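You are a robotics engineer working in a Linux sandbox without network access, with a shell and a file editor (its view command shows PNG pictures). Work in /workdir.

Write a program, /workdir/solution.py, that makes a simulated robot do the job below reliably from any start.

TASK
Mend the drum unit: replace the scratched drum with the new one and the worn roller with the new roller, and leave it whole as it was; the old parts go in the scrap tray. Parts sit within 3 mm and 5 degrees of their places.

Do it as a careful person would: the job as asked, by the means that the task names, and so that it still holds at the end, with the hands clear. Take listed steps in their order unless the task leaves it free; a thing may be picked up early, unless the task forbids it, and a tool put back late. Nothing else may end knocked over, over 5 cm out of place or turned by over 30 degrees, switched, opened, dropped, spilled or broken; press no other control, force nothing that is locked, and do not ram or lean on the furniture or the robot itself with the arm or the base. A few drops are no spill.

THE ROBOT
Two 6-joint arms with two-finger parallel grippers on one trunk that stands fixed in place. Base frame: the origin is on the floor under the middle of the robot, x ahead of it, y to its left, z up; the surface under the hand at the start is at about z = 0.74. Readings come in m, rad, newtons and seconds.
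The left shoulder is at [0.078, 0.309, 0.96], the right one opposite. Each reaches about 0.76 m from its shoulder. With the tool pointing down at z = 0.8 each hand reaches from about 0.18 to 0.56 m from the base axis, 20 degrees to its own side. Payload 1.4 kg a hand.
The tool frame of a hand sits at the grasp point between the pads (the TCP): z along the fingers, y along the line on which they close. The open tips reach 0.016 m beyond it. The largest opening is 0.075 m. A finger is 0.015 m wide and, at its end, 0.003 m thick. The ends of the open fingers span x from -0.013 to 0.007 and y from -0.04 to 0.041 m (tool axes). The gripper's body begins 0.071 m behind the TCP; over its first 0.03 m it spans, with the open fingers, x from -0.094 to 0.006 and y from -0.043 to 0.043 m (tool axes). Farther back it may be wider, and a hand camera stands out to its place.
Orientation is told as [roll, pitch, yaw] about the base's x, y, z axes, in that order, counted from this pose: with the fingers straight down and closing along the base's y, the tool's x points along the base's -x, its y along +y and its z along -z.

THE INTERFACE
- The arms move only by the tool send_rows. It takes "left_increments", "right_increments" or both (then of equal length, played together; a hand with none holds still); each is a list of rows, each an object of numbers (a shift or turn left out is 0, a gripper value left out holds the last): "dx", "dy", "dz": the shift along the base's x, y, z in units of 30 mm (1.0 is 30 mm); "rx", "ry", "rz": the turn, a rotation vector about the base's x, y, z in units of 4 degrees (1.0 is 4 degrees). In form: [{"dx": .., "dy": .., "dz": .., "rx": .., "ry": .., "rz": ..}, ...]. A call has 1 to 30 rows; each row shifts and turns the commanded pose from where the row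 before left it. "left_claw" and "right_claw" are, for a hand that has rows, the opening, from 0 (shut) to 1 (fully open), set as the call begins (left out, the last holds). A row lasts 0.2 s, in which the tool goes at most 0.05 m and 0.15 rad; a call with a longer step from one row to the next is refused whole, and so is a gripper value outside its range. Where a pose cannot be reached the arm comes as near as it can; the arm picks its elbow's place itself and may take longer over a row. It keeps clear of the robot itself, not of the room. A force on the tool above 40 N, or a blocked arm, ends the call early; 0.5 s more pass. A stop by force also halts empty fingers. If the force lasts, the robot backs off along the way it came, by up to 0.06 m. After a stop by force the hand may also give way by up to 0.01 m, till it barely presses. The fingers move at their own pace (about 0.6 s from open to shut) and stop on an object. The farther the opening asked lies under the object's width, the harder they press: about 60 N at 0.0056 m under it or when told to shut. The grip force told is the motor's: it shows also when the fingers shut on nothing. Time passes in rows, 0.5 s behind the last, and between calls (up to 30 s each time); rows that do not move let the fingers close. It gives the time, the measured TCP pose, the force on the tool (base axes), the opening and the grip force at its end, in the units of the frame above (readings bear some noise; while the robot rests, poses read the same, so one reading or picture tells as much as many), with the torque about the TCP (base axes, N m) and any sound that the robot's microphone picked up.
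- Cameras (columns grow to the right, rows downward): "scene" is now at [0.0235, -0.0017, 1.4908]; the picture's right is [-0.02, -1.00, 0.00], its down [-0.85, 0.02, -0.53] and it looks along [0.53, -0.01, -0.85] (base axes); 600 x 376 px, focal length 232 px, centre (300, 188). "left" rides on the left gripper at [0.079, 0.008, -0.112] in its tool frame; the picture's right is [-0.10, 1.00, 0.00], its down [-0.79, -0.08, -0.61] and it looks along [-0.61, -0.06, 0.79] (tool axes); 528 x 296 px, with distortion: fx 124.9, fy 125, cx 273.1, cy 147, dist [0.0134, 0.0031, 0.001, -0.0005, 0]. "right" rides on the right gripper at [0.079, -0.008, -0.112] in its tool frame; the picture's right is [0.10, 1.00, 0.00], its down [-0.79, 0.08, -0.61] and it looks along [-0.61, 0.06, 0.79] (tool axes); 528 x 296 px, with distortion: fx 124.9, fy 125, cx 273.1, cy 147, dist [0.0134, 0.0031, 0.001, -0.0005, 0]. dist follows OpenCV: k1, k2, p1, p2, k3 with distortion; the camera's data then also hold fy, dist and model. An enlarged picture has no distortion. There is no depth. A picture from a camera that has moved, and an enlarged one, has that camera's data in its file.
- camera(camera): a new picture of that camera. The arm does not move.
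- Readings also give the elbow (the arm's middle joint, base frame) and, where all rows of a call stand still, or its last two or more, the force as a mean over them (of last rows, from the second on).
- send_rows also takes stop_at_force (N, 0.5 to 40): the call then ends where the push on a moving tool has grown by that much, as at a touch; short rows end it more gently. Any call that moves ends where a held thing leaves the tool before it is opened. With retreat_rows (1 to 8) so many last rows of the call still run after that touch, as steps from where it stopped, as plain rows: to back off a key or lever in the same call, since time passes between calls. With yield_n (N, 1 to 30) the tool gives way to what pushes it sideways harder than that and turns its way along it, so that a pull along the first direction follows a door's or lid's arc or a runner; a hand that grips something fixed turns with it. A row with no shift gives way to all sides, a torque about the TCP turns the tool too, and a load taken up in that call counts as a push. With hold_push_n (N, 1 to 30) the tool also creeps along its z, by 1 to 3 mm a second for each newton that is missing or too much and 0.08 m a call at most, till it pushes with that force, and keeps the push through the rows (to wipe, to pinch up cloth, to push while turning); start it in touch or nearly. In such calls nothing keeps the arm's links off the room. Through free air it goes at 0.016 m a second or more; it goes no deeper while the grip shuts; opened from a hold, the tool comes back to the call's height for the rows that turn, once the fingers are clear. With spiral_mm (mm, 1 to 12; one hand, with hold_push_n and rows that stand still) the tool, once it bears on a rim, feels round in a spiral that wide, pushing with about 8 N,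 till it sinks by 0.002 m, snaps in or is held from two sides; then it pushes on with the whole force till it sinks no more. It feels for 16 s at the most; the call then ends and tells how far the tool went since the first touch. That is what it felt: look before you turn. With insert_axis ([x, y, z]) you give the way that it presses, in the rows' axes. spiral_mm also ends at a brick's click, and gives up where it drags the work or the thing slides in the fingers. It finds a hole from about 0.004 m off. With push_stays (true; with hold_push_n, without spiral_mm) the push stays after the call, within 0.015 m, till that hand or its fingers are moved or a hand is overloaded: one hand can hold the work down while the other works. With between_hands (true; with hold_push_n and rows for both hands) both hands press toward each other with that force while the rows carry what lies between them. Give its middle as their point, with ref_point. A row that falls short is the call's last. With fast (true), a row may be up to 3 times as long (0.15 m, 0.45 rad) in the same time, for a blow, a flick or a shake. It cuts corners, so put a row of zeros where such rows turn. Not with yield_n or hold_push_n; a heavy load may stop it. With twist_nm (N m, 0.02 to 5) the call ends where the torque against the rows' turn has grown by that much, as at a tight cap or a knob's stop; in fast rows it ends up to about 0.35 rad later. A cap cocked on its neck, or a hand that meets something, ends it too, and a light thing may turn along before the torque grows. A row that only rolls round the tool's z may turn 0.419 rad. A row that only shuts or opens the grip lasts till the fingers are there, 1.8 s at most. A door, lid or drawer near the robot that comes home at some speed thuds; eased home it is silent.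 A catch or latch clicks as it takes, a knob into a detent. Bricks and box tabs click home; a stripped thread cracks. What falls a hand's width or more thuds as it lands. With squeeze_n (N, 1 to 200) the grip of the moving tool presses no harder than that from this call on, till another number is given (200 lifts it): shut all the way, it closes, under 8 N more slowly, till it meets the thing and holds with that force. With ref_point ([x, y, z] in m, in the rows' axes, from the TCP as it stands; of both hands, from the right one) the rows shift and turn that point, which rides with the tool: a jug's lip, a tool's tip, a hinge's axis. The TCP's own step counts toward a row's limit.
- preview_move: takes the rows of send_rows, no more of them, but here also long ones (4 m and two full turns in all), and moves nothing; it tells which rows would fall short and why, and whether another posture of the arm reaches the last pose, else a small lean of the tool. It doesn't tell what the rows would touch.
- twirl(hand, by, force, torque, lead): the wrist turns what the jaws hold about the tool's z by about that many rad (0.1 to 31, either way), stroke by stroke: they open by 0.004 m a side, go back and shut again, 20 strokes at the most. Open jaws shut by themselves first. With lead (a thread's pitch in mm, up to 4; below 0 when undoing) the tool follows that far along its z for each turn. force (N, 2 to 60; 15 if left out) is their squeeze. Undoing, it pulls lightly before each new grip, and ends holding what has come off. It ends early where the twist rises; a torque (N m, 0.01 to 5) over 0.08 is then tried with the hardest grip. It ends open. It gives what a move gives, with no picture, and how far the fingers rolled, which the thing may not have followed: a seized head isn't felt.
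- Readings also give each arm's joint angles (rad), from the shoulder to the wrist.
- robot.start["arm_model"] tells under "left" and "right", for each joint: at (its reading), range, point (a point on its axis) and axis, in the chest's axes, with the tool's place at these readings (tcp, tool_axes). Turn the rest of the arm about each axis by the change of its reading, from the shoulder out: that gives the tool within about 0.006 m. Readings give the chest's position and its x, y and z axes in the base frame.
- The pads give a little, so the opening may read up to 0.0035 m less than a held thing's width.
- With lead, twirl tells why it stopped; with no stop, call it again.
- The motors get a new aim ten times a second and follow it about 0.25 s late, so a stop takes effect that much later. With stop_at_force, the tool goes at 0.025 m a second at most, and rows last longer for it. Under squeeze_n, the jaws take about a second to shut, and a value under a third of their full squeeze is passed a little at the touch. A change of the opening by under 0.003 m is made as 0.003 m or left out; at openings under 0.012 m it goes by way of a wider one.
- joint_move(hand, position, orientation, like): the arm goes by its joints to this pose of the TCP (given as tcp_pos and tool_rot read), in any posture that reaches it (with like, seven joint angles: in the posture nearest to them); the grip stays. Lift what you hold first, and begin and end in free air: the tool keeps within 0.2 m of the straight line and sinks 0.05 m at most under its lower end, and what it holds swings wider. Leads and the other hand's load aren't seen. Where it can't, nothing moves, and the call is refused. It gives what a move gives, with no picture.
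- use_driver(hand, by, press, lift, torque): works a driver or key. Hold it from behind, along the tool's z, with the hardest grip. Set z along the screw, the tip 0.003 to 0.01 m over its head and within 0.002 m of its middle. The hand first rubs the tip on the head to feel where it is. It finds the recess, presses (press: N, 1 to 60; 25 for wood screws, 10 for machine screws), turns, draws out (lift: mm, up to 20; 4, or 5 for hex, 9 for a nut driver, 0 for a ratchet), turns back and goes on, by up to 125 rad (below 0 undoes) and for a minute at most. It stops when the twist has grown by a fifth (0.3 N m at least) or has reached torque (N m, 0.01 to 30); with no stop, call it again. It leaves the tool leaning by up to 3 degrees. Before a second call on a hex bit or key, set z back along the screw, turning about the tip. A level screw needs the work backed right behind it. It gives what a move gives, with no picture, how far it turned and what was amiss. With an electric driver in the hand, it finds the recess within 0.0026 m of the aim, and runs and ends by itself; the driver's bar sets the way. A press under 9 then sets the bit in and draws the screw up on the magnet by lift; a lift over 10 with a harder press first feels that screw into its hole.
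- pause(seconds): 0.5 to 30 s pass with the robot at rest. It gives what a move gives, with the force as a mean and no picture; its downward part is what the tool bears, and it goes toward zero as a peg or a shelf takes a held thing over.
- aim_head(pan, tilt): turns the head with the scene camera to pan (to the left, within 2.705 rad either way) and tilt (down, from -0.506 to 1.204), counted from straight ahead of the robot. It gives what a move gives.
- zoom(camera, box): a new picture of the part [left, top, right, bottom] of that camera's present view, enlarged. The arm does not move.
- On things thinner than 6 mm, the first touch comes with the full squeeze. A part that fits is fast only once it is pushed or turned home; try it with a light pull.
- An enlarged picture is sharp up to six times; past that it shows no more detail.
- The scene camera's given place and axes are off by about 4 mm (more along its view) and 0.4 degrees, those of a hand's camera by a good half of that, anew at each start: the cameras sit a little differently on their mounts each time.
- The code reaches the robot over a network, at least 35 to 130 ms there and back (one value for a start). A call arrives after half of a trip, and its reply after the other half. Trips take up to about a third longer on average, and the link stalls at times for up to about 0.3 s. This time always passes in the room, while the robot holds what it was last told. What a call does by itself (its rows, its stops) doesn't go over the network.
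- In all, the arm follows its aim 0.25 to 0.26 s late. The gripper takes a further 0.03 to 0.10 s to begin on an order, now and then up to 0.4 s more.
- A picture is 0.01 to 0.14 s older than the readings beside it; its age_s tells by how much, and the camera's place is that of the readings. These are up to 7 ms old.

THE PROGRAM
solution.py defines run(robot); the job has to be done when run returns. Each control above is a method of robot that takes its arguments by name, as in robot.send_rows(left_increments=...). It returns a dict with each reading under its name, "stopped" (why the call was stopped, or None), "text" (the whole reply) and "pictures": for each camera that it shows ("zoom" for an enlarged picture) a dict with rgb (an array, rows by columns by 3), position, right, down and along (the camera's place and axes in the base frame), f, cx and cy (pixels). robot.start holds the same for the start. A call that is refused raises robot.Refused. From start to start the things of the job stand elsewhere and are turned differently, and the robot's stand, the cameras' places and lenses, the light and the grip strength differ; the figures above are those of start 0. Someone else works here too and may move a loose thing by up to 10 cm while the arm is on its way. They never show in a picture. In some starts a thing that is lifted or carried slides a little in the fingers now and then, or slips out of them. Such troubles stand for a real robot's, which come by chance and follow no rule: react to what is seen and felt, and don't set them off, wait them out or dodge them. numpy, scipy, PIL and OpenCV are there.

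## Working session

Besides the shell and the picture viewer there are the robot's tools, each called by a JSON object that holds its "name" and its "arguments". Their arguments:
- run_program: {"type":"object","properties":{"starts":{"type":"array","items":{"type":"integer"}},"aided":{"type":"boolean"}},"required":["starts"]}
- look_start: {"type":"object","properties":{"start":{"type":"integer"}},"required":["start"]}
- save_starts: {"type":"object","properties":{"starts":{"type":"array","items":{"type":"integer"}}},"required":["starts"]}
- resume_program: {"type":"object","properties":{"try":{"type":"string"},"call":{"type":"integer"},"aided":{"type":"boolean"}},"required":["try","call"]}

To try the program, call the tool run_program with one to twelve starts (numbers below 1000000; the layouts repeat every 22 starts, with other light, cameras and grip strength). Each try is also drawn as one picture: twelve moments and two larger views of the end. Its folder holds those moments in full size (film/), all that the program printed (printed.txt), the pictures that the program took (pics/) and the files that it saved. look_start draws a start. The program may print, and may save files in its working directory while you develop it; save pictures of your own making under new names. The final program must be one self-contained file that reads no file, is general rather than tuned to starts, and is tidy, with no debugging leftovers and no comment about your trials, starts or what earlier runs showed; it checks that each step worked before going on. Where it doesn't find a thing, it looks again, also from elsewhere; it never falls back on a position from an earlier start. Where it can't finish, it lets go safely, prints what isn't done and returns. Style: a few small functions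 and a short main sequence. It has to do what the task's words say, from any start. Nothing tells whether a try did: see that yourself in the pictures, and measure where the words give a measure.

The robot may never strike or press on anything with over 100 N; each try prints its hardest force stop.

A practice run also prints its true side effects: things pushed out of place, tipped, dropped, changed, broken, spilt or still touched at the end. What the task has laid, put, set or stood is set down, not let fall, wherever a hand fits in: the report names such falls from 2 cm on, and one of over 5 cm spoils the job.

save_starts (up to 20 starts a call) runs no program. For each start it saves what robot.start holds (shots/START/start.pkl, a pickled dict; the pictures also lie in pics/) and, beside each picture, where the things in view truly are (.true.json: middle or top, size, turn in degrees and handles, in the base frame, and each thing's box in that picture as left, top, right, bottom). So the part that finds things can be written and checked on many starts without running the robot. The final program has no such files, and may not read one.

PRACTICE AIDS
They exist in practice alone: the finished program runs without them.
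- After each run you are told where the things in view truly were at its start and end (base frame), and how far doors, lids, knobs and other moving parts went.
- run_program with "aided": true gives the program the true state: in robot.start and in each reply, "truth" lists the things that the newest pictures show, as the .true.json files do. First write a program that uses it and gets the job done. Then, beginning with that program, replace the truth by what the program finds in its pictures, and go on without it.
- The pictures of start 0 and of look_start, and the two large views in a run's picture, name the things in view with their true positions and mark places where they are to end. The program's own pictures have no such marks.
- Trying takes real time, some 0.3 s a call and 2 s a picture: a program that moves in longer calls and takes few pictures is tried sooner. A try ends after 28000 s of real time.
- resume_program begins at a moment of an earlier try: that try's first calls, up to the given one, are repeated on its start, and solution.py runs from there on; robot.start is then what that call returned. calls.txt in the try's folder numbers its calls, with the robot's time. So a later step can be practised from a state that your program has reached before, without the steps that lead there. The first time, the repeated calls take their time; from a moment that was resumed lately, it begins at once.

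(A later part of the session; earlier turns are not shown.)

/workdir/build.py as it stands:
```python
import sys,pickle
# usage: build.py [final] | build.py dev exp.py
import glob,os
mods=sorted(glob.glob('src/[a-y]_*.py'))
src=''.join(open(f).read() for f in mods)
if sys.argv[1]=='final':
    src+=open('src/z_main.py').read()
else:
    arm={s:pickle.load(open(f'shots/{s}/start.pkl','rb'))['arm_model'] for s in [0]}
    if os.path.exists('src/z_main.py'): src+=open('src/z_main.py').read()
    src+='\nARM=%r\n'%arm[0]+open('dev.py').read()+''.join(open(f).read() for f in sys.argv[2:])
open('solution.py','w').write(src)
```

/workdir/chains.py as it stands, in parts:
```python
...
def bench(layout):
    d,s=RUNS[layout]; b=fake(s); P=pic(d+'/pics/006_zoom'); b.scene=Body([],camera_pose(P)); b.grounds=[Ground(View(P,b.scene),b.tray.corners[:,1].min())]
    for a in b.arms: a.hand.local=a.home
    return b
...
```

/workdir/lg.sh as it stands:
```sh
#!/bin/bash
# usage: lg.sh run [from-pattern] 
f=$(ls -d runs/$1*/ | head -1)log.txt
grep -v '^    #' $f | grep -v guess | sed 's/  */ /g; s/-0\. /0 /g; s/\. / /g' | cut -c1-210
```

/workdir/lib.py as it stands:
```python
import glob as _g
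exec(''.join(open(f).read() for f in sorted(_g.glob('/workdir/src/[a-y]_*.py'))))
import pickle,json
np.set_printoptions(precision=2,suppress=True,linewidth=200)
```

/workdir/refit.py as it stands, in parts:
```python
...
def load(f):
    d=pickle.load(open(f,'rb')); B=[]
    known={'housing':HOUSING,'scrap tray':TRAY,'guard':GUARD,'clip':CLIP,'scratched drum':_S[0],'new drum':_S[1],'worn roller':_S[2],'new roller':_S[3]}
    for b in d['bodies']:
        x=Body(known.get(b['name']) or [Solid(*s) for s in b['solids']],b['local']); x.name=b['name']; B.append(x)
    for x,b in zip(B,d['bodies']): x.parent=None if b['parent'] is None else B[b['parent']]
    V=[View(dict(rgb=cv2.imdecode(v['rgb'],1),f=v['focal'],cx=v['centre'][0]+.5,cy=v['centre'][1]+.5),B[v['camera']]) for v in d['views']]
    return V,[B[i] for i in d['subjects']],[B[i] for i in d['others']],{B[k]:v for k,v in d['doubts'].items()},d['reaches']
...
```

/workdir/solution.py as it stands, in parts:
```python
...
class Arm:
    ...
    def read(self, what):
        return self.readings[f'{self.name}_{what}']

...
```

{"name": "run_program", "arguments": {"starts": [34,35,36,37,38,39,40,41,42,43,44,46], "aided": true}}

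```text
start 34: the program ran to its end; ended at 685 s after 539 calls; force stops 0; side effects: none; picture: runs/042_start34/film.png
truly, at the start (base frame, m): drum housing middle [0.455, -0.011, 0.77], turned -27.0 degrees; new roller middle [0.513, 0.223, 0.758], turned -19.0 degrees; new drum middle [0.527, 0.266, 0.764], turned -19.0 degrees; drum guard middle [0.453, -0.015, 0.796], turned -27.0 degrees; bearing clip middle [0.332, 0.029, 0.802], turned -27.0 degrees; bearing clip middle [0.561, -0.085, 0.802], turned -27.0 degrees; scratched drum middle [0.447, -0.028, 0.784], turned -27.0 degrees; scrap top [0.555, -0.213, 0.744], turned -90.0 degrees; memory carton middle [0.275, 0.24, 0.748], turned -98.0 degrees; scrap tray middle [0.555, -0.213, 0.756], turned -90.0 degrees; roller rest middle [0.521, 0.247, 0.752], turned -19.0 degrees; push pin middle [0.512, 0.355, 0.766], turned 90.0 degrees; memory card middle [0.435, 0.412, 0.761], turned -90.0 degrees
truly, at the end (base frame, m): drum housing middle [0.453, -0.012, 0.77], turned -27.0 degrees; new roller middle [0.444, -0.029, 0.766], turned -26.0 degrees; new drum middle [0.445, -0.03, 0.784], turned -27.0 degrees; drum guard middle [0.451, -0.016, 0.796], turned -27.0 degrees; bearing clip middle [0.33, 0.028, 0.802], turned -27.0 degrees; bearing clip middle [0.559, -0.087, 0.802], turned -25.0 degrees; scratched drum middle [0.557, -0.233, 0.756], turned 0.0 degrees; worn roller middle [0.554, -0.182, 0.75], turned 0.0 degrees; scrap top [0.555, -0.213, 0.744], turned -90.0 degrees; memory card middle [0.435, 0.412, 0.761], turned -90.0 degrees; memory carton middle [0.275, 0.24, 0.748], turned -98.0 degrees; memory card middle [0.47, 0.412, 0.761], turned -90.0 degrees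; push pin middle [0.512, 0.431, 0.766], turned 90.0 degrees; push pin middle [0.512, 0.393, 0.766], turned 90.0 degrees; push pin middle [0.512, 0.469, 0.766], turned 90.0 degrees; push pin middle [0.512, 0.355, 0.766], turned 90.0 degrees
The drum unit is mended.

start 35: the program ran to its end; ended at 687 s after 554 calls; force stops 0; side effects: none; picture: runs/042_start35/film.png
truly, at the start (base frame, m): drum housing middle [0.415, 0.021, 0.77], turned -117.0 degrees; new roller middle [0.48, 0.238, 0.758], turned 4.0 degrees; new drum middle [0.546, 0.017, 0.752], turned -88.0 degrees; drum guard middle [0.411, 0.023, 0.796], turned -117.0 degrees; bearing clip middle [0.455, 0.144, 0.802], turned -117.0 degrees; bearing clip middle [0.34, -0.085, 0.802], turned -117.0 degrees; scratched drum middle [0.398, 0.03, 0.784], turned -117.0 degrees; scrap top [0.555, -0.213, 0.744], turned -90.0 degrees; memory carton middle [0.275, 0.24, 0.748], turned -98.0 degrees; roller rest middle [0.478, 0.263, 0.752], turned 4.0 degrees; scrap tray middle [0.555, -0.213, 0.756], turned -90.0 degrees; push pin middle [0.512, 0.355, 0.766], turned 90.0 degrees; memory card middle [0.435, 0.412, 0.761], turned -90.0 degrees; memory card middle [0.47, 0.412, 0.761], turned -90.0 degrees; push pin middle [0.512, 0.393, 0.766], turned 90.0 degrees; push pin middle [0.512, 0.431, 0.766], turned 90.0 degrees
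truly, at the end (base frame, m): drum housing middle [0.415, 0.021, 0.77], turned -116.0 degrees; new roller middle [0.398, 0.029, 0.766], turned -116.0 degrees; new drum middle [0.398, 0.029, 0.784], turned -116.0 degrees; drum guard middle [0.411, 0.023, 0.796], turned -116.0 degrees; bearing clip middle [0.455, 0.144, 0.802], turned -117.0 degrees; bearing clip middle [0.342, -0.086, 0.802], turned -116.0 degrees; scratched drum middle [0.558, -0.231, 0.756], turned -180.0 degrees; worn roller middle [0.555, -0.183, 0.75], turned 180.0 degrees; scrap top [0.555, -0.212, 0.744], turned -90.0 degrees; memory card middle [0.435, 0.412, 0.761], turned -90.0 degrees; memory carton middle [0.275, 0.24, 0.748], turned -98.0 degrees; memory card middle [0.47, 0.412, 0.761], turned -90.0 degrees; push pin middle [0.512, 0.431, 0.766], turned 90.0 degrees; push pin middle [0.512, 0.393, 0.766], turned 90.0 degrees; push pin middle [0.512, 0.469, 0.766], turned 90.0 degrees; push pin middle [0.512, 0.355, 0.766], turned 90.0 degrees
The drum unit is mended.

start 36: the program ran to its end; ended at 970 s after 703 calls; force stops 0; side effects: none; picture: runs/042_start36/film.png
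truly, at the start (base frame, m): drum housing middle [0.459, -0.077, 0.77], turned -118.0 degrees; new roller middle [0.55, 0.105, 0.758], turned 0.0 degrees; new drum middle [0.519, 0.175, 0.757], turned 167.0 degrees; drum guard middle [0.455, -0.075, 0.796], turned -118.0 degrees; bearing clip middle [0.502, 0.045, 0.802], turned -118.0 degrees; bearing clip middle [0.382, -0.182, 0.802], turned -118.0 degrees; scratched drum middle [0.442, -0.069, 0.784], turned -118.0 degrees; worn roller middle [0.442, -0.069, 0.766], turned -118.0 degrees; scrap top [0.555, -0.313, 0.744], turned -90.0 degrees; memory card middle [0.435, 0.312, 0.761], turned -90.0 degrees; memory card middle [0.47, 0.312, 0.761], turned -90.0 degrees; push pin middle [0.512, 0.369, 0.766], turned 90.0 degrees; push pin middle [0.512, 0.331, 0.766], turned 90.0 degrees; scrap tray middle [0.555, -0.313, 0.756], turned -90.0 degrees; push pin middle [0.512, 0.293, 0.766], turned 90.0 degrees; main board middle [0.52, 0.54, 0.759], turned -90.0 degrees
truly, at the end (base frame, m): drum housing middle [0.457, -0.084, 0.77], turned -118.0 degrees; new roller middle [0.44, -0.074, 0.766], turned -118.0 degrees; new drum middle [0.44, -0.075, 0.784], turned 62.0 degrees; drum guard middle [0.453, -0.082, 0.796], turned -118.0 degrees; bearing clip middle [0.5, 0.038, 0.802], turned -116.0 degrees; bearing clip middle [0.38, -0.188, 0.802], turned -118.0 degrees; scratched drum middle [0.557, -0.335, 0.756], turned 179.0 degrees; worn roller middle [0.555, -0.282, 0.75], turned 180.0 degrees; scrap top [0.555, -0.313, 0.744], turned -90.0 degrees; memory card middle [0.435, 0.312, 0.761], turned -90.0 degrees; memory card middle [0.47, 0.312, 0.761], turned -90.0 degrees; push pin middle [0.512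, 0.369, 0.766], turned 90.0 degrees; push pin middle [0.512, 0.331, 0.766], turned 90.0 degrees; push pin middle [0.512, 0.293, 0.766], turned 90.0 degrees; memory carton middle [0.275, 0.14, 0.748], turned -98.0 degrees; push pin middle [0.512, 0.255, 0.766], turned 90.0 degrees
guard: the guard slipped out
The drum unit is mended.

start 37: the program ran to its end; ended at 744 s after 594 calls; force stops 0; side effects: none; picture: runs/042_start37/film.png
truly, at the start (base frame, m): drum housing middle [0.497, 0.032, 0.77], turned -75.0 degrees; new roller middle [0.584, 0.252, 0.758], turned 3.0 degrees; new drum middle [0.581, 0.297, 0.764], turned 3.0 degrees; drum guard middle [0.493, 0.031, 0.796], turned -75.0 degrees; bearing clip middle [0.446, 0.151, 0.802], turned -75.0 degrees; bearing clip middle [0.512, -0.096, 0.802], turned -75.0 degrees; scratched drum middle [0.479, 0.028, 0.784], turned -75.0 degrees; scrap top [0.655, -0.213, 0.744], turned -90.0 degrees; memory carton middle [0.375, 0.24, 0.748], turned -98.0 degrees; roller rest middle [0.583, 0.277, 0.752], turned 3.0 degrees; memory card middle [0.535, 0.412, 0.761], turned -90.0 degrees; push pin middle [0.612, 0.355, 0.766], turned 90.0 degrees; memory card middle [0.57, 0.412, 0.761], turned -90.0 degrees; push pin middle [0.612, 0.393, 0.766], turned 90.0 degrees; push pin middle [0.612, 0.431, 0.766], turned 90.0 degrees; cooler holder middle [0.63, 0.412, 0.749], turned -90.0 degrees
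truly, at the end (base frame, m): drum housing middle [0.496, 0.032, 0.77], turned -76.0 degrees; new roller middle [0.477, 0.028, 0.766], turned -76.0 degrees; new drum middle [0.478, 0.027, 0.784], turned -76.0 degrees; drum guard middle [0.492, 0.031, 0.796], turned -76.0 degrees; bearing clip middle [0.446, 0.151, 0.802], turned -77.0 degrees; bearing clip middle [0.509, -0.097, 0.802], turned -76.0 degrees; scratched drum middle [0.66, -0.23, 0.756], turned 180.0 degrees; worn roller middle [0.661, -0.183, 0.75], turned -180.0 degrees; scrap top [0.655, -0.214, 0.744], turned -90.0 degrees; memory carton middle [0.375, 0.24, 0.748], turned -98.0 degrees; memory card middle [0.535, 0.412, 0.761], turned -90.0 degrees; memory card middle [0.57, 0.412, 0.761], turned -90.0 degrees; push pin middle [0.612, 0.431, 0.766], turned 90.0 degrees; push pin middle [0.612, 0.393, 0.766], turned 90.0 degrees; push pin middle [0.612, 0.469, 0.766], turned 90.0 degrees; push pin middle [0.612, 0.355, 0.766], turned 90.0 degrees
The drum unit is mended.

start 38: the program ran to its end; ended at 807 s after 587 calls; force stops 0; side effects: none; picture: runs/042_start38/film.png
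truly, at the start (base frame, m): drum housing middle [0.507, 0.077, 0.77], turned -72.0 degrees; new roller middle [0.594, 0.276, 0.758], turned -15.0 degrees; new drum middle [0.606, 0.32, 0.764], turned -15.0 degrees; drum guard middle [0.503, 0.075, 0.796], turned -72.0 degrees; bearing clip middle [0.449, 0.193, 0.802], turned -72.0 degrees; bearing clip middle [0.529, -0.051, 0.802], turned -72.0 degrees; scratched drum middle [0.489, 0.071, 0.784], turned -72.0 degrees; scrap top [0.605, -0.163, 0.744], turned -90.0 degrees; memory carton middle [0.325, 0.29, 0.748], turned -98.0 degrees; roller rest middle [0.6, 0.301, 0.752], turned -15.0 degrees; push pin middle [0.562, 0.405, 0.766], turned 90.0 degrees; memory card middle [0.485, 0.462, 0.761], turned -90.0 degrees; scrap tray middle [0.605, -0.163, 0.756], turned -90.0 degrees; memory card middle [0.52, 0.462, 0.761], turned -90.0 degrees; push pin middle [0.562, 0.443, 0.766], turned 90.0 degrees; push pin middle [0.562, 0.481, 0.766], turned 90.0 degrees
truly, at the end (base frame, m): drum housing middle [0.501, 0.079, 0.77], turned -73.0 degrees; new roller middle [0.482, 0.072, 0.766], turned -73.0 degrees; new drum middle [0.483, 0.072, 0.784], turned -73.0 degrees; drum guard middle [0.496, 0.077, 0.796], turned -73.0 degrees; bearing clip middle [0.445, 0.196, 0.802], turned -74.0 degrees; bearing clip middle [0.52, -0.049, 0.802], turned -73.0 degrees; scratched drum middle [0.61, -0.181, 0.756], turned 180.0 degrees; worn roller middle [0.612, -0.13, 0.75], turned 179.0 degrees; scrap top [0.606, -0.159, 0.744], turned -91.0 degrees; memory carton middle [0.325, 0.29, 0.748], turned -98.0 degrees; memory card middle [0.485, 0.462, 0.761], turned -90.0 degrees; memory card middle [0.52, 0.462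, 0.761], turned -90.0 degrees; push pin middle [0.562, 0.405, 0.766], turned 90.0 degrees; push pin middle [0.562, 0.443, 0.766], turned 90.0 degrees; push pin middle [0.562, 0.481, 0.766], turned 90.0 degrees; push pin middle [0.562, 0.519, 0.766], turned 90.0 degrees
clip: the clip is lost from sight
The drum unit is mended.

start 39: the program ran to its end; ended at 761 s after 583 calls; force stops 0; side effects: none; picture: runs/042_start39/film.png
truly, at the start (base frame, m): drum housing middle [0.386, -0.01, 0.77], turned -140.0 degrees; new roller middle [0.533, 0.162, 0.758], turned 12.0 degrees; new drum middle [0.524, 0.206, 0.764], turned 12.0 degrees; drum guard middle [0.383, -0.007, 0.796], turned -140.0 degrees; bearing clip middle [0.471, 0.087, 0.802], turned -140.0 degrees; bearing clip middle [0.276, -0.078, 0.802], turned -140.0 degrees; scratched drum middle [0.374, 0.004, 0.784], turned -140.0 degrees; scrap top [0.555, -0.263, 0.744], turned -90.0 degrees; memory carton middle [0.275, 0.19, 0.748], turned -98.0 degrees; roller rest middle [0.528, 0.187, 0.752], turned 12.0 degrees; push pin middle [0.512, 0.305, 0.766], turned 90.0 degrees; memory card middle [0.435, 0.362, 0.761], turned -90.0 degrees; memory card middle [0.47, 0.362, 0.761], turned -90.0 degrees; push pin middle [0.512, 0.343, 0.766], turned 90.0 degrees; scrap tray middle [0.555, -0.263, 0.756], turned -90.0 degrees; push pin middle [0.512, 0.381, 0.766], turned 90.0 degrees
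truly, at the end (base frame, m): drum housing middle [0.384, -0.012, 0.77], turned -139.0 degrees; new roller middle [0.372, 0.003, 0.766], turned 41.0 degrees; new drum middle [0.372, 0.003, 0.784], turned 41.0 degrees; drum guard middle [0.381, -0.008, 0.796], turned -139.0 degrees; bearing clip middle [0.468, 0.087, 0.802], turned -139.0 degrees; bearing clip middle [0.275, -0.081, 0.802], turned -139.0 degrees; scratched drum middle [0.558, -0.282, 0.756], turned 180.0 degrees; worn roller middle [0.556, -0.234, 0.75], turned -180.0 degrees; scrap top [0.555, -0.263, 0.744], turned -90.0 degrees; memory card middle [0.435, 0.362, 0.761], turned -90.0 degrees; memory card middle [0.47, 0.362, 0.761], turned -90.0 degrees; memory carton middle [0.275, 0.19, 0.748], turned -98.0 degrees; push pin middle [0.512, 0.419, 0.766], turned 90.0 degrees; push pin middle [0.512, 0.381, 0.766], turned 90.0 degrees; push pin middle [0.512, 0.343, 0.766], turned 90.0 degrees; push pin middle [0.512, 0.305, 0.766], turned 90.0 degrees
worn roller: the worn roller slipped out
The drum unit is mended.

start 40: the program ran to its end; ended at 693 s after 547 calls; force stops 0; side effects: none; picture: runs/042_start40/film.png
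truly, at the start (base frame, m): drum housing middle [0.398, 0.004, 0.77], turned -55.0 degrees; new roller middle [0.49, 0.182, 0.758], turned -1.0 degrees; new drum middle [0.491, 0.227, 0.764], turned -1.0 degrees; drum guard middle [0.394, 0.001, 0.796], turned -55.0 degrees; bearing clip middle [0.308, 0.097, 0.802], turned -55.0 degrees; bearing clip middle [0.456, -0.111, 0.802], turned -55.0 degrees; scratched drum middle [0.382, -0.007, 0.784], turned -55.0 degrees; scrap top [0.555, -0.213, 0.744], turned -90.0 degrees; memory carton middle [0.275, 0.24, 0.748], turned -98.0 degrees; roller rest middle [0.491, 0.207, 0.752], turned -1.0 degrees; push pin middle [0.512, 0.355, 0.766], turned 90.0 degrees; memory card middle [0.435, 0.412, 0.761], turned -90.0 degrees; memory card middle [0.47, 0.412, 0.761], turned -90.0 degrees; push pin middle [0.512, 0.393, 0.766], turned 90.0 degrees; push pin middle [0.512, 0.431, 0.766], turned 90.0 degrees; cooler holder middle [0.53, 0.412, 0.749], turned -90.0 degrees
truly, at the end (base frame, m): drum housing middle [0.396, 0.004, 0.77], turned -55.0 degrees; new roller middle [0.381, -0.008, 0.766], turned -55.0 degrees; new drum middle [0.38, -0.007, 0.784], turned -55.0 degrees; drum guard middle [0.392, 0.001, 0.796], turned -55.0 degrees; bearing clip middle [0.306, 0.097, 0.802], turned -56.0 degrees; bearing clip middle [0.454, -0.112, 0.802], turned -55.0 degrees; scratched drum middle [0.56, -0.235, 0.756], turned 180.0 degrees; worn roller middle [0.556, -0.184, 0.75], turned 180.0 degrees; scrap top [0.555, -0.213, 0.744], turned -90.0 degrees; memory card middle [0.435, 0.412, 0.761], turned -90.0 degrees; memory carton middle [0.275, 0.24, 0.748], turned -98.0 degrees; memory card middle [0.47, 0.412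, 0.761], turned -90.0 degrees; push pin middle [0.512, 0.393, 0.766], turned 90.0 degrees; push pin middle [0.512, 0.431, 0.766], turned 90.0 degrees; push pin middle [0.512, 0.355, 0.766], turned 90.0 degrees; push pin middle [0.512, 0.469, 0.766], turned 90.0 degrees
The drum unit is mended.

start 41: the program ran to its end; ended at 826 s after 614 calls; force stops 0; side effects: none; picture: runs/042_start41/film.png
truly, at the start (base frame, m): drum housing middle [0.412, 0.025, 0.77], turned -131.0 degrees; new roller middle [0.506, 0.22, 0.758], turned 4.0 degrees; new drum middle [0.503, 0.265, 0.764], turned 4.0 degrees; drum guard middle [0.409, 0.028, 0.796], turned -131.0 degrees; bearing clip middle [0.482, 0.134, 0.802], turned -131.0 degrees; bearing clip middle [0.314, -0.059, 0.802], turned -131.0 degrees; scratched drum middle [0.398, 0.037, 0.784], turned -131.0 degrees; scrap top [0.555, -0.213, 0.744], turned -90.0 degrees; memory carton middle [0.275, 0.24, 0.748], turned -98.0 degrees; roller rest middle [0.504, 0.245, 0.752], turned 4.0 degrees; push pin middle [0.512, 0.355, 0.766], turned 90.0 degrees; memory card middle [0.435, 0.412, 0.761], turned -90.0 degrees; memory card middle [0.47, 0.412, 0.761], turned -90.0 degrees; push pin middle [0.512, 0.393, 0.766], turned 90.0 degrees; scrap tray middle [0.555, -0.213, 0.756], turned -90.0 degrees; push pin middle [0.512, 0.431, 0.766], turned 90.0 degrees
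truly, at the end (base frame, m): drum housing middle [0.411, 0.024, 0.77], turned -131.0 degrees; new roller middle [0.397, 0.037, 0.766], turned -131.0 degrees; new drum middle [0.397, 0.037, 0.784], turned -131.0 degrees; drum guard middle [0.407, 0.027, 0.796], turned -131.0 degrees; bearing clip middle [0.48, 0.133, 0.802], turned -131.0 degrees; bearing clip middle [0.313, -0.06, 0.802], turned -131.0 degrees; scratched drum middle [0.558, -0.239, 0.756], turned 180.0 degrees; worn roller middle [0.556, -0.183, 0.75], turned -180.0 degrees; scrap top [0.555, -0.213, 0.744], turned -90.0 degrees; memory card middle [0.435, 0.412, 0.761], turned -90.0 degrees; memory carton middle [0.275, 0.24, 0.748], turned -98.0 degrees; memory card middle [0.47, 0.412, 0.761], turned -90.0 degrees; push pin middle [0.512, 0.431, 0.766], turned 90.0 degrees; push pin middle [0.512, 0.393, 0.766], turned 90.0 degrees; push pin middle [0.512, 0.469, 0.766], turned 90.0 degrees; push pin middle [0.512, 0.355, 0.766], turned 90.0 degrees
scratched drum: the scratched drum slipped out
The drum unit is mended.

start 42: the program ran to its end; ended at 683 s after 547 calls; force stops 0; side effects: none; picture: runs/042_start42/film.png
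truly, at the start (base frame, m): drum housing middle [0.457, 0.068, 0.77], turned -82.0 degrees; new roller middle [0.577, 0.287, 0.758], turned 1.0 degrees; new drum middle [0.577, 0.332, 0.764], turned 1.0 degrees; drum guard middle [0.452, 0.068, 0.796], turned -82.0 degrees; bearing clip middle [0.42, 0.192, 0.802], turned -82.0 degrees; bearing clip middle [0.455, -0.061, 0.802], turned -82.0 degrees; scratched drum middle [0.438, 0.066, 0.784], turned -82.0 degrees; scrap top [0.555, -0.163, 0.744], turned -90.0 degrees; memory carton middle [0.275, 0.29, 0.748], turned -98.0 degrees; push pin middle [0.512, 0.405, 0.766], turned 90.0 degrees; memory card middle [0.435, 0.462, 0.761], turned -90.0 degrees; roller rest middle [0.577, 0.312, 0.752], turned 1.0 degrees; push pin middle [0.512, 0.443, 0.766], turned 90.0 degrees; memory card middle [0.47, 0.462, 0.761], turned -90.0 degrees; scrap tray middle [0.555, -0.163, 0.756], turned -90.0 degrees; push pin middle [0.512, 0.481, 0.766], turned 90.0 degrees
truly, at the end (base frame, m): drum housing middle [0.456, 0.067, 0.77], turned -82.0 degrees; new roller middle [0.438, 0.065, 0.766], turned -82.0 degrees; new drum middle [0.438, 0.064, 0.784], turned -82.0 degrees; drum guard middle [0.452, 0.067, 0.796], turned -82.0 degrees; bearing clip middle [0.42, 0.191, 0.802], turned -82.0 degrees; bearing clip middle [0.455, -0.062, 0.802], turned -82.0 degrees; scratched drum middle [0.557, -0.176, 0.756], turned -180.0 degrees; worn roller middle [0.556, -0.134, 0.75], turned 180.0 degrees; scrap top [0.555, -0.163, 0.744], turned -90.0 degrees; memory carton middle [0.275, 0.29, 0.748], turned -98.0 degrees; memory card middle [0.435, 0.462, 0.761], turned -90.0 degrees; memory card middle [0.47, 0.462,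 0.761], turned -90.0 degrees; push pin middle [0.512, 0.443, 0.766], turned 90.0 degrees; push pin middle [0.512, 0.405, 0.766], turned 90.0 degrees; push pin middle [0.512, 0.481, 0.766], turned 90.0 degrees; push pin middle [0.512, 0.519, 0.766], turned 90.0 degrees
The drum unit is mended.

start 43: the program ran to its end; ended at 665 s after 506 calls; force stops 0; side effects: none; picture: runs/042_start43/film.png
truly, at the start (base frame, m): drum housing middle [0.488, 0.016, 0.77], turned -63.0 degrees; new roller middle [0.518, 0.232, 0.758], turned -4.0 degrees; new drum middle [0.521, 0.277, 0.764], turned -4.0 degrees; drum guard middle [0.484, 0.014, 0.796], turned -63.0 degrees; bearing clip middle [0.414, 0.122, 0.802], turned -63.0 degrees; bearing clip middle [0.528, -0.107, 0.802], turned -63.0 degrees; scratched drum middle [0.471, 0.008, 0.784], turned -63.0 degrees; scrap top [0.555, -0.213, 0.744], turned -90.0 degrees; memory carton middle [0.275, 0.24, 0.748], turned -98.0 degrees; roller rest middle [0.52, 0.257, 0.752], turned -4.0 degrees; push pin middle [0.512, 0.355, 0.766], turned 90.0 degrees; memory card middle [0.435, 0.412, 0.761], turned -90.0 degrees; memory card middle [0.47, 0.412, 0.761], turned -90.0 degrees; push pin middle [0.512, 0.393, 0.766], turned 90.0 degrees; scrap tray middle [0.555, -0.213, 0.756], turned -90.0 degrees; push pin middle [0.512, 0.431, 0.766], turned 90.0 degrees
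truly, at the end (base frame, m): drum housing middle [0.488, 0.017, 0.77], turned -63.0 degrees; new roller middle [0.471, 0.008, 0.766], turned -63.0 degrees; new drum middle [0.471, 0.009, 0.784], turned -63.0 degrees; drum guard middle [0.484, 0.015, 0.796], turned -63.0 degrees; bearing clip middle [0.413, 0.122, 0.802], turned -63.0 degrees; bearing clip middle [0.529, -0.106, 0.802], turned -63.0 degrees; scratched drum middle [0.558, -0.229, 0.756], turned 180.0 degrees; worn roller middle [0.555, -0.184, 0.75], turned 180.0 degrees; scrap top [0.555, -0.213, 0.744], turned -90.0 degrees; memory card middle [0.435, 0.412, 0.761], turned -90.0 degrees; memory carton middle [0.275, 0.24, 0.748], turned -98.0 degrees; memory card middle [0.47, 0.412, 0.761], turned -90.0 degrees; push pin middle [0.512, 0.431, 0.766], turned 90.0 degrees; push pin middle [0.512, 0.393, 0.766], turned 90.0 degrees; push pin middle [0.512, 0.469, 0.766], turned 90.0 degrees; push pin middle [0.512, 0.355, 0.766], turned 90.0 degrees
The drum unit is mended.

start 44: the program ran to its end; ended at 676 s after 546 calls; force stops 0; side effects: none; picture: runs/042_start44/film.png
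truly, at the start (base frame, m): drum housing middle [0.441, -0.073, 0.77], turned -88.0 degrees; new roller middle [0.486, 0.13, 0.758], turned 15.0 degrees; new drum middle [0.474, 0.173, 0.764], turned 15.0 degrees; drum guard middle [0.436, -0.073, 0.796], turned -88.0 degrees; bearing clip middle [0.418, 0.055, 0.802], turned -88.0 degrees; bearing clip middle [0.425, -0.201, 0.802], turned -88.0 degrees; scratched drum middle [0.422, -0.073, 0.784], turned -88.0 degrees; scrap top [0.555, -0.313, 0.744], turned -90.0 degrees; memory carton middle [0.275, 0.14, 0.748], turned -98.0 degrees; roller rest middle [0.479, 0.154, 0.752], turned 15.0 degrees; memory card middle [0.435, 0.312, 0.761], turned -90.0 degrees; push pin middle [0.512, 0.255, 0.766], turned 90.0 degrees; memory card middle [0.47, 0.312, 0.761], turned -90.0 degrees; push pin middle [0.512, 0.293, 0.766], turned 90.0 degrees; push pin middle [0.512, 0.331, 0.766], turned 90.0 degrees; cooler holder middle [0.53, 0.312, 0.749], turned -90.0 degrees
truly, at the end (base frame, m): drum housing middle [0.442, -0.076, 0.77], turned -88.0 degrees; new roller middle [0.423, -0.077, 0.766], turned -88.0 degrees; new drum middle [0.423, -0.077, 0.784], turned -88.0 degrees; drum guard middle [0.438, -0.076, 0.796], turned -88.0 degrees; bearing clip middle [0.419, 0.051, 0.802], turned -89.0 degrees; bearing clip middle [0.428, -0.205, 0.801], turned -88.0 degrees; scratched drum middle [0.56, -0.335, 0.756], turned 180.0 degrees; worn roller middle [0.556, -0.286, 0.75], turned 180.0 degrees; scrap top [0.555, -0.314, 0.744], turned -90.0 degrees; memory card middle [0.435, 0.312, 0.761], turned -90.0 degrees; memory card middle [0.47, 0.312, 0.761], turned -90.0 degrees; push pin middle [0.512, 0.369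, 0.766], turned 90.0 degrees; push pin middle [0.512, 0.331, 0.766], turned 90.0 degrees; memory carton middle [0.275, 0.14, 0.748], turned -98.0 degrees; push pin middle [0.512, 0.293, 0.766], turned 90.0 degrees; push pin middle [0.512, 0.255, 0.766], turned 90.0 degrees
The drum unit is mended.

start 46: the program ran to its end; ended at 966 s after 716 calls; force stops 0; side effects: none; picture: runs/042_start46/film.png
truly, at the start (base frame, m): drum housing middle [0.412, 0.019, 0.77], turned -72.0 degrees; new roller middle [0.548, 0.215, 0.758], turned 8.0 degrees; new drum middle [0.471, 0.287, 0.752], turned -177.0 degrees; drum guard middle [0.408, 0.018, 0.796], turned -72.0 degrees; bearing clip middle [0.355, 0.136, 0.802], turned -72.0 degrees; bearing clip middle [0.433, -0.108, 0.802], turned -72.0 degrees; scratched drum middle [0.394, 0.014, 0.784], turned -72.0 degrees; scrap top [0.555, -0.213, 0.744], turned -90.0 degrees; memory carton middle [0.275, 0.24, 0.748], turned -98.0 degrees; roller rest middle [0.544, 0.24, 0.752], turned 8.0 degrees; push pin middle [0.512, 0.355, 0.766], turned 90.0 degrees; memory card middle [0.435, 0.412, 0.761], turned -90.0 degrees; scrap tray middle [0.555, -0.213, 0.756], turned -90.0 degrees; memory card middle [0.47, 0.412, 0.761], turned -90.0 degrees; push pin middle [0.512, 0.393, 0.766], turned 90.0 degrees; push pin middle [0.512, 0.431, 0.766], turned 90.0 degrees
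truly, at the end (base frame, m): drum housing middle [0.412, 0.01, 0.77], turned -74.0 degrees; new roller middle [0.394, 0.005, 0.766], turned -74.0 degrees; new drum middle [0.394, 0.005, 0.784], turned 106.0 degrees; drum guard middle [0.408, 0.008, 0.796], turned -74.0 degrees; bearing clip middle [0.359, 0.127, 0.802], turned -74.0 degrees; bearing clip middle [0.43, -0.119, 0.802], turned -74.0 degrees; scratched drum middle [0.564, -0.234, 0.756], turned 180.0 degrees; worn roller middle [0.563, -0.184, 0.75], turned 180.0 degrees; scrap top [0.555, -0.213, 0.744], turned -90.0 degrees; memory card middle [0.435, 0.412, 0.761], turned -90.0 degrees; memory carton middle [0.275, 0.24, 0.748], turned -98.0 degrees; memory card middle [0.47, 0.412, 0.761], turned -90.0 degrees; push pin middle [0.512, 0.431, 0.766], turned 90.0 degrees; push pin middle [0.512, 0.393, 0.766], turned 90.0 degrees; push pin middle [0.512, 0.469, 0.766], turned 90.0 degrees; push pin middle [0.512, 0.355, 0.766], turned 90.0 degrees
The drum unit is mended.
```

```bash
cd /workdir; for s in 36 38 39 41 46; do echo == $s; ./lg.sh 042_start$s | grep -v '^ f[0-9]' | grep -v misfit | cut -c1-150 | grep -B3 -A14 PRINT | head -40; done; ./lg.sh 042_start42 | grep -A6 'take.*new drum'; ./lg.sh 042_start42 | grep -A12 'insert.*new drum'
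```

```text
== 36
take left guard #51
 grip [ 0 -7.1 12.8 0 -35 90 ] 60
set_down left guard #70
PRINT guard: the guard slipped out
 search guard None #77 [[470, -77, -118], [489, -85, 48], [529, -29, 78], [433, -119, 12], [511, -321, 153]]
 truth [('drum guard', [0.461, -0.075, 0.801], -131.0, 24)]
 s007 guard [ 470 -77 -118.] ev 4 m 0.17 [ 452.4 -69.9 754.7 -121.5 0 47.6] h 5 err [ -6.4 3.1 -25.7 -1.4] 13s
 s008 guard [489 -85 48.] ev 13 m 0.44 [ 492.1 -106.9 755.4 -90 0 -132.7] h 0 err [ 21.3 -22.8 -29.6 -1.7] 10s
 s009 guard [529 -29 78.] ev -23 m 0.11 [ 511.8 -23.8 750.2 -121.5 0 80.2] h 1 err [ 53.8 50.7 -30.3 31.2] 5s
 s010 guard [ 433 -119 12.] ev -25 m 0.02 [ 446.7 -112.8 748.8 161.6 0 -156.2] h 0 err [ -6.5 -55.5 -44.6 -25.2] 8s
 s011 guard [ 511 -321 153.] ev -32 m 0.05 [ 507.9 -341.9 749.3 161.6 0 -15 ] h 1 err [ 51.9 -248.2 -44.1 26 ] 8s
 s012 guard [ 470 -77 -118.] ev 188 m 0.93 askew [ 482.2 -98 805.7 -24.2 3.1 -130.8] h 25 err [ 6.3 -9.7 -0.9 0.2] 546s
look_round guard #84
 search guard right #89 [[493, -96, -131], [486, -80, 45], [534, -29, 75], [433, -120, 9], [371, -130, 168]]
 truth [('drum guard', [0.461, -0.075, 0.801], -131.0, 24)]
 s013 guard [ 493 -96 -131.] ev 6 m 0.40 [ 477.5 -92.3 749.6 -121.5 0 -132.4] h 0 err [ 14.2 -15.2 -30.8 -1.4] 25s
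 s014 guard [486 -80 45.] ev 12 m 0.38 [455.7 -77.6 773.7 0 0 49 ] h 0 err [ 6.7 -13.1 -40.6 0 ] 11s
 s015 guard [534 -29 75.] ev -12 m 0.12 [551.2 -33.8 748.6 161.6 0 64.1] h 0 err [ 72.8 49.6 -44.8 15.1] 14s
--
bring worn roller #693
bring clip #697
bring clip #700
PRINT The drum unit is mended.
== 38
bring clip #396
 s010 clip [360 398 -73.] ev 30 m 0.86 [359.9 397.9 757.6 0 0 106.9] h 0 err [-1.1 -0.1 0.5 -0.1] 16s
take left clip #401
PRINT clip: the clip is lost from sight
 search clip None #413 [[359, 400, -72], [315, 425, 0], [359, 367, 0], [329, 376, 113], [692, -208, 56], [484, 210, 85], [514, 167, 113], [564, 4, 141
 truth [('bearing clip', [0.32, 0.442, 0.752], -73.0, 0), ('bearing clip', [0.382, -0.133, 0.752], -72.0, 0)]
 s011 clip [359 400 -72.] ev -1 m 0.27 askew [310.4 408.1 793.8 47.2 6.1 -94.3] h 39 err [ -5.8 -33.9 38.4 -21.3] 64s
 s012 clip [315 425 0.] ev 29 m 0.84 [318.4 441.8 757.6 0 0 106.4] h 0 err [-1.6 -0.2 0.5 -0.6] 93s
look_round clip #416
 search clip left #421 [[318, 442, 107], [481, 120, 141], [495, -56, 169], [540, 70, 169], [498, 74, 113]]
 truth [('bearing clip', [0.32, 0.442, 0.752], -73.0, 0), ('bearing clip', [0.382, -0.133, 0.752], -72.0, 0)]
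 s013 clip [318 442 107.] ev 27 m 0.80 [317.3 442.1 757.6 0 0 107.4] h 0 err [-2.7 0.1 0.5 0.4] 119s
take left clip #427
 grip [ -1.5 0 14 0 0 180 ] 24.2
line_up left clip #443
sink left clip #461
release left #470
bring clip #477
--
bring worn roller #577
bring clip #581
bring clip #584
PRINT The drum unit is mended.
== 39
release right #251
bring worn roller #259
take right worn roller #264
PRINT worn roller: the worn roller slipped out
take right worn roller #284
 grip [-38.6 0 12 0 -10 0 ] 12
set_down right worn roller scrap tray #299
release right #313
bring new roller #321
take left new roller #325
 grip [-38.6 0 12 0 -10 0 ] 12
line_up left new roller #346
sink left new roller #360
sink left new roller #363
release left #366
bring new drum #374
take left new drum #378
 grip [-37.9 0 8 0 -10 0 ] 24
--
bring worn roller #573
bring clip #577
bring clip #580
PRINT The drum unit is mended.
== 41
 s008 clip [ 333 346 -131.] ev 37 m 0.91 [333.6 346.6 757.6 0 0 49.1] h 0 err [7.6 3.6 0.5 0.1] 20s
bring scratched drum #223
take right scratched drum #228
PRINT scratched drum: the scratched drum slipped out
take right scratched drum #251
 grip [-37.9 0 8 0 -10 0 ] 24
set_down right scratched drum scrap tray #265
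release right #279
bring worn roller #287
take right worn roller #292
 grip [-38.6 0 12 0 -10 0 ] 12
set_down right worn roller scrap tray #310
release right #324
bring new roller #332
take left new roller #336
 grip [-38.6 0 12 0 -10 0 ] 12
line_up left new roller #355
sink left new roller #366
--
bring worn roller #604
bring clip #608
bring clip #611
PRINT The drum unit is mended.
== 46
bring worn roller #706
bring clip #710
bring clip #713
PRINT The drum unit is mended.
take left new drum #346
 f307 #349 v1 nd37 | nd[2.8 2 -4.9 0 0.4 0.1] hand[0.1 -0.1 -0.7 0 -0.4 0] | at [583.4 327.6 759.4 0.7] nd-true[6.4 -4.4 -4.6 -0.3]
 f308 #349 v1 nd45 | nd[-0.2 -0.5 -0.4 0 0.3 0.1] hand[0 0 -0.1 0 -0.3 0] | at [574.7 327.8 763.8 0.7] nd-true[-2.3 -4.2 -0.2 -0.3]
 f309 #349 v1 nd87 | nd[-1.3 -0.4 1.2 0 0.5 0.1] hand[-0.1 0 0.2 0 -0.5 0] | at [573.6 327.9 765.5 0.7] nd-true[-3.4 -4.1 1.5 -0.3]
 f310 #352 v2 nd82 | nd[-0.1 0.2 -1.9 0 0.1 0.1] hand[-0.1 0 -0.3 0 -0.2 0] | at [573.5 328.1 763.6 0.8] nd-true[-3.5 -3.9 -0.4 -0.2]
 grip [-37.9 0 8 0 -10 0 ] 24
 f311 #361 v1 H92 nr65 | H[0 0.2 0 0 0 0] | at [458.3 63.1 740 -82.6] H-true[1.5 -5.9 0 -0.6]
```

```bash
cd /workdir && python3 - <<'E'
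from refit import *
ims=[]
for f in ['runs/042_start42/f309.pkl','runs/042_start42/f310.pkl']:
    V,*_=load(f); ims+=[v.rgb for v in V]
import glob
for f in sorted(glob.glob('runs/042_start42/f0*.pkl')):
    V,S,*_=load(f)
    if S[0].name=='new drum': ims.append(V[0].rgb); break
h=max(i.shape[0] for i in ims); w=max(i.shape[1] for i in ims)
ims=[np.pad(i,((0,h-i.shape[0]),(0,w-i.shape[1]),(0,0))) for i in ims]
cv2.imwrite('t.png',np.vstack([np.hstack(ims[:2]),np.hstack(ims[2:4])])[...,::-1])
E
```

```text
(no output)
```

View /workdir/t.png

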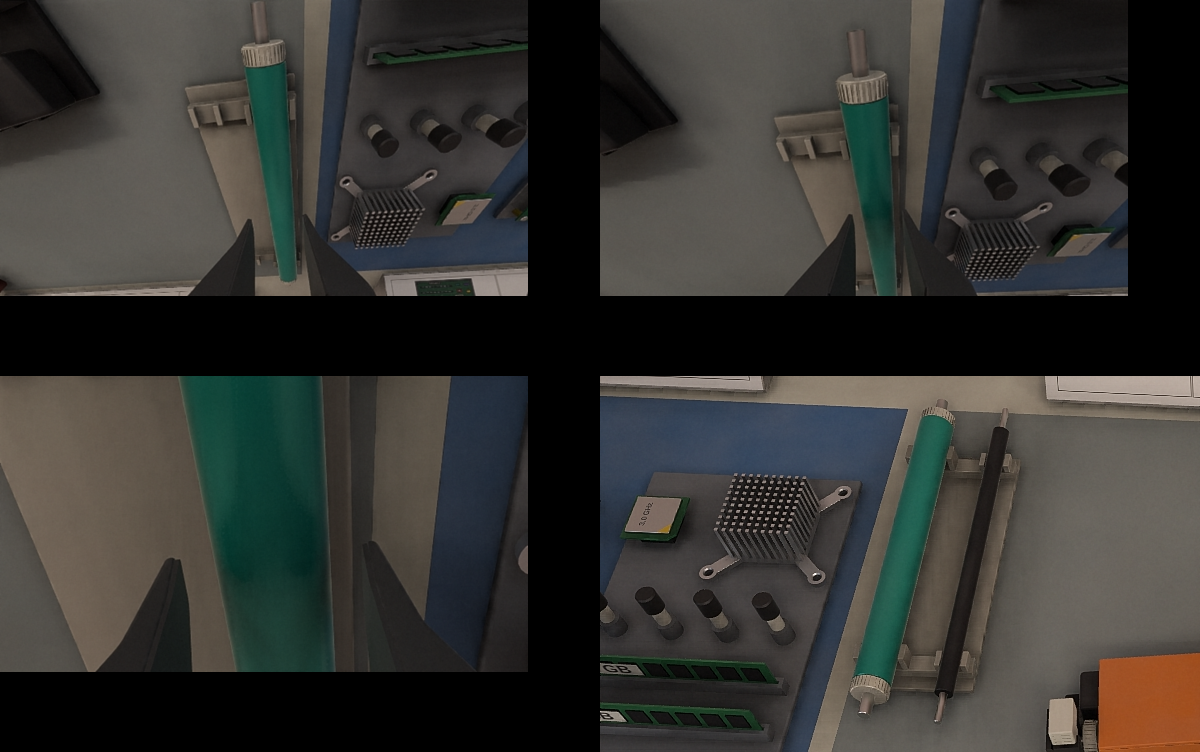

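```bash
cd /workdir && cat > exp_u.py <<'E'

_seat_places=seat_places
MOUNT=MOUNT._replace(places=lambda bench,part:[p._replace(cost=-5*p.cost*(part in bench.clips)*4) for p in _seat_places(bench,part)])
E
python3 build.py dev exp_t.py exp_u.py && python3 -c "import ast;ast.parse(open('solution.py').read())"; tail -12 solution.py
```

```text
                _left[0]=None; _send(arm,steps[:i+1],**o); log('DROP',arm.load.name,xyz(arm.load.pose))
                for g in (min((arm.gap+10)/75,1),0): arm.robot.send_rows(**{arm.name+'_increments':as_rows([STILL]),arm.name+'_claw':g})
                return _send(arm,steps[i+1:] or [STILL],**o)
    return _send(arm,steps,gap,**o)
Arm.send=send; Arm.hold=hold
SEED=2
def PLAN(r):
    keys=[('guard','out'),('guard','in'),('clip','out'),('clip','in'),('clip','out'),('scratched drum','out'),('worn roller','out'),('new roller','in'),('new drum','in')]
    return [keys[i] for i in r.choice(len(keys),3,replace=False)]

_seat_places=seat_places
MOUNT=MOUNT._replace(places=lambda bench,part:[p._replace(cost=-5*p.cost*(part in bench.clips)*4) for p in _seat_places(bench,part)])
```

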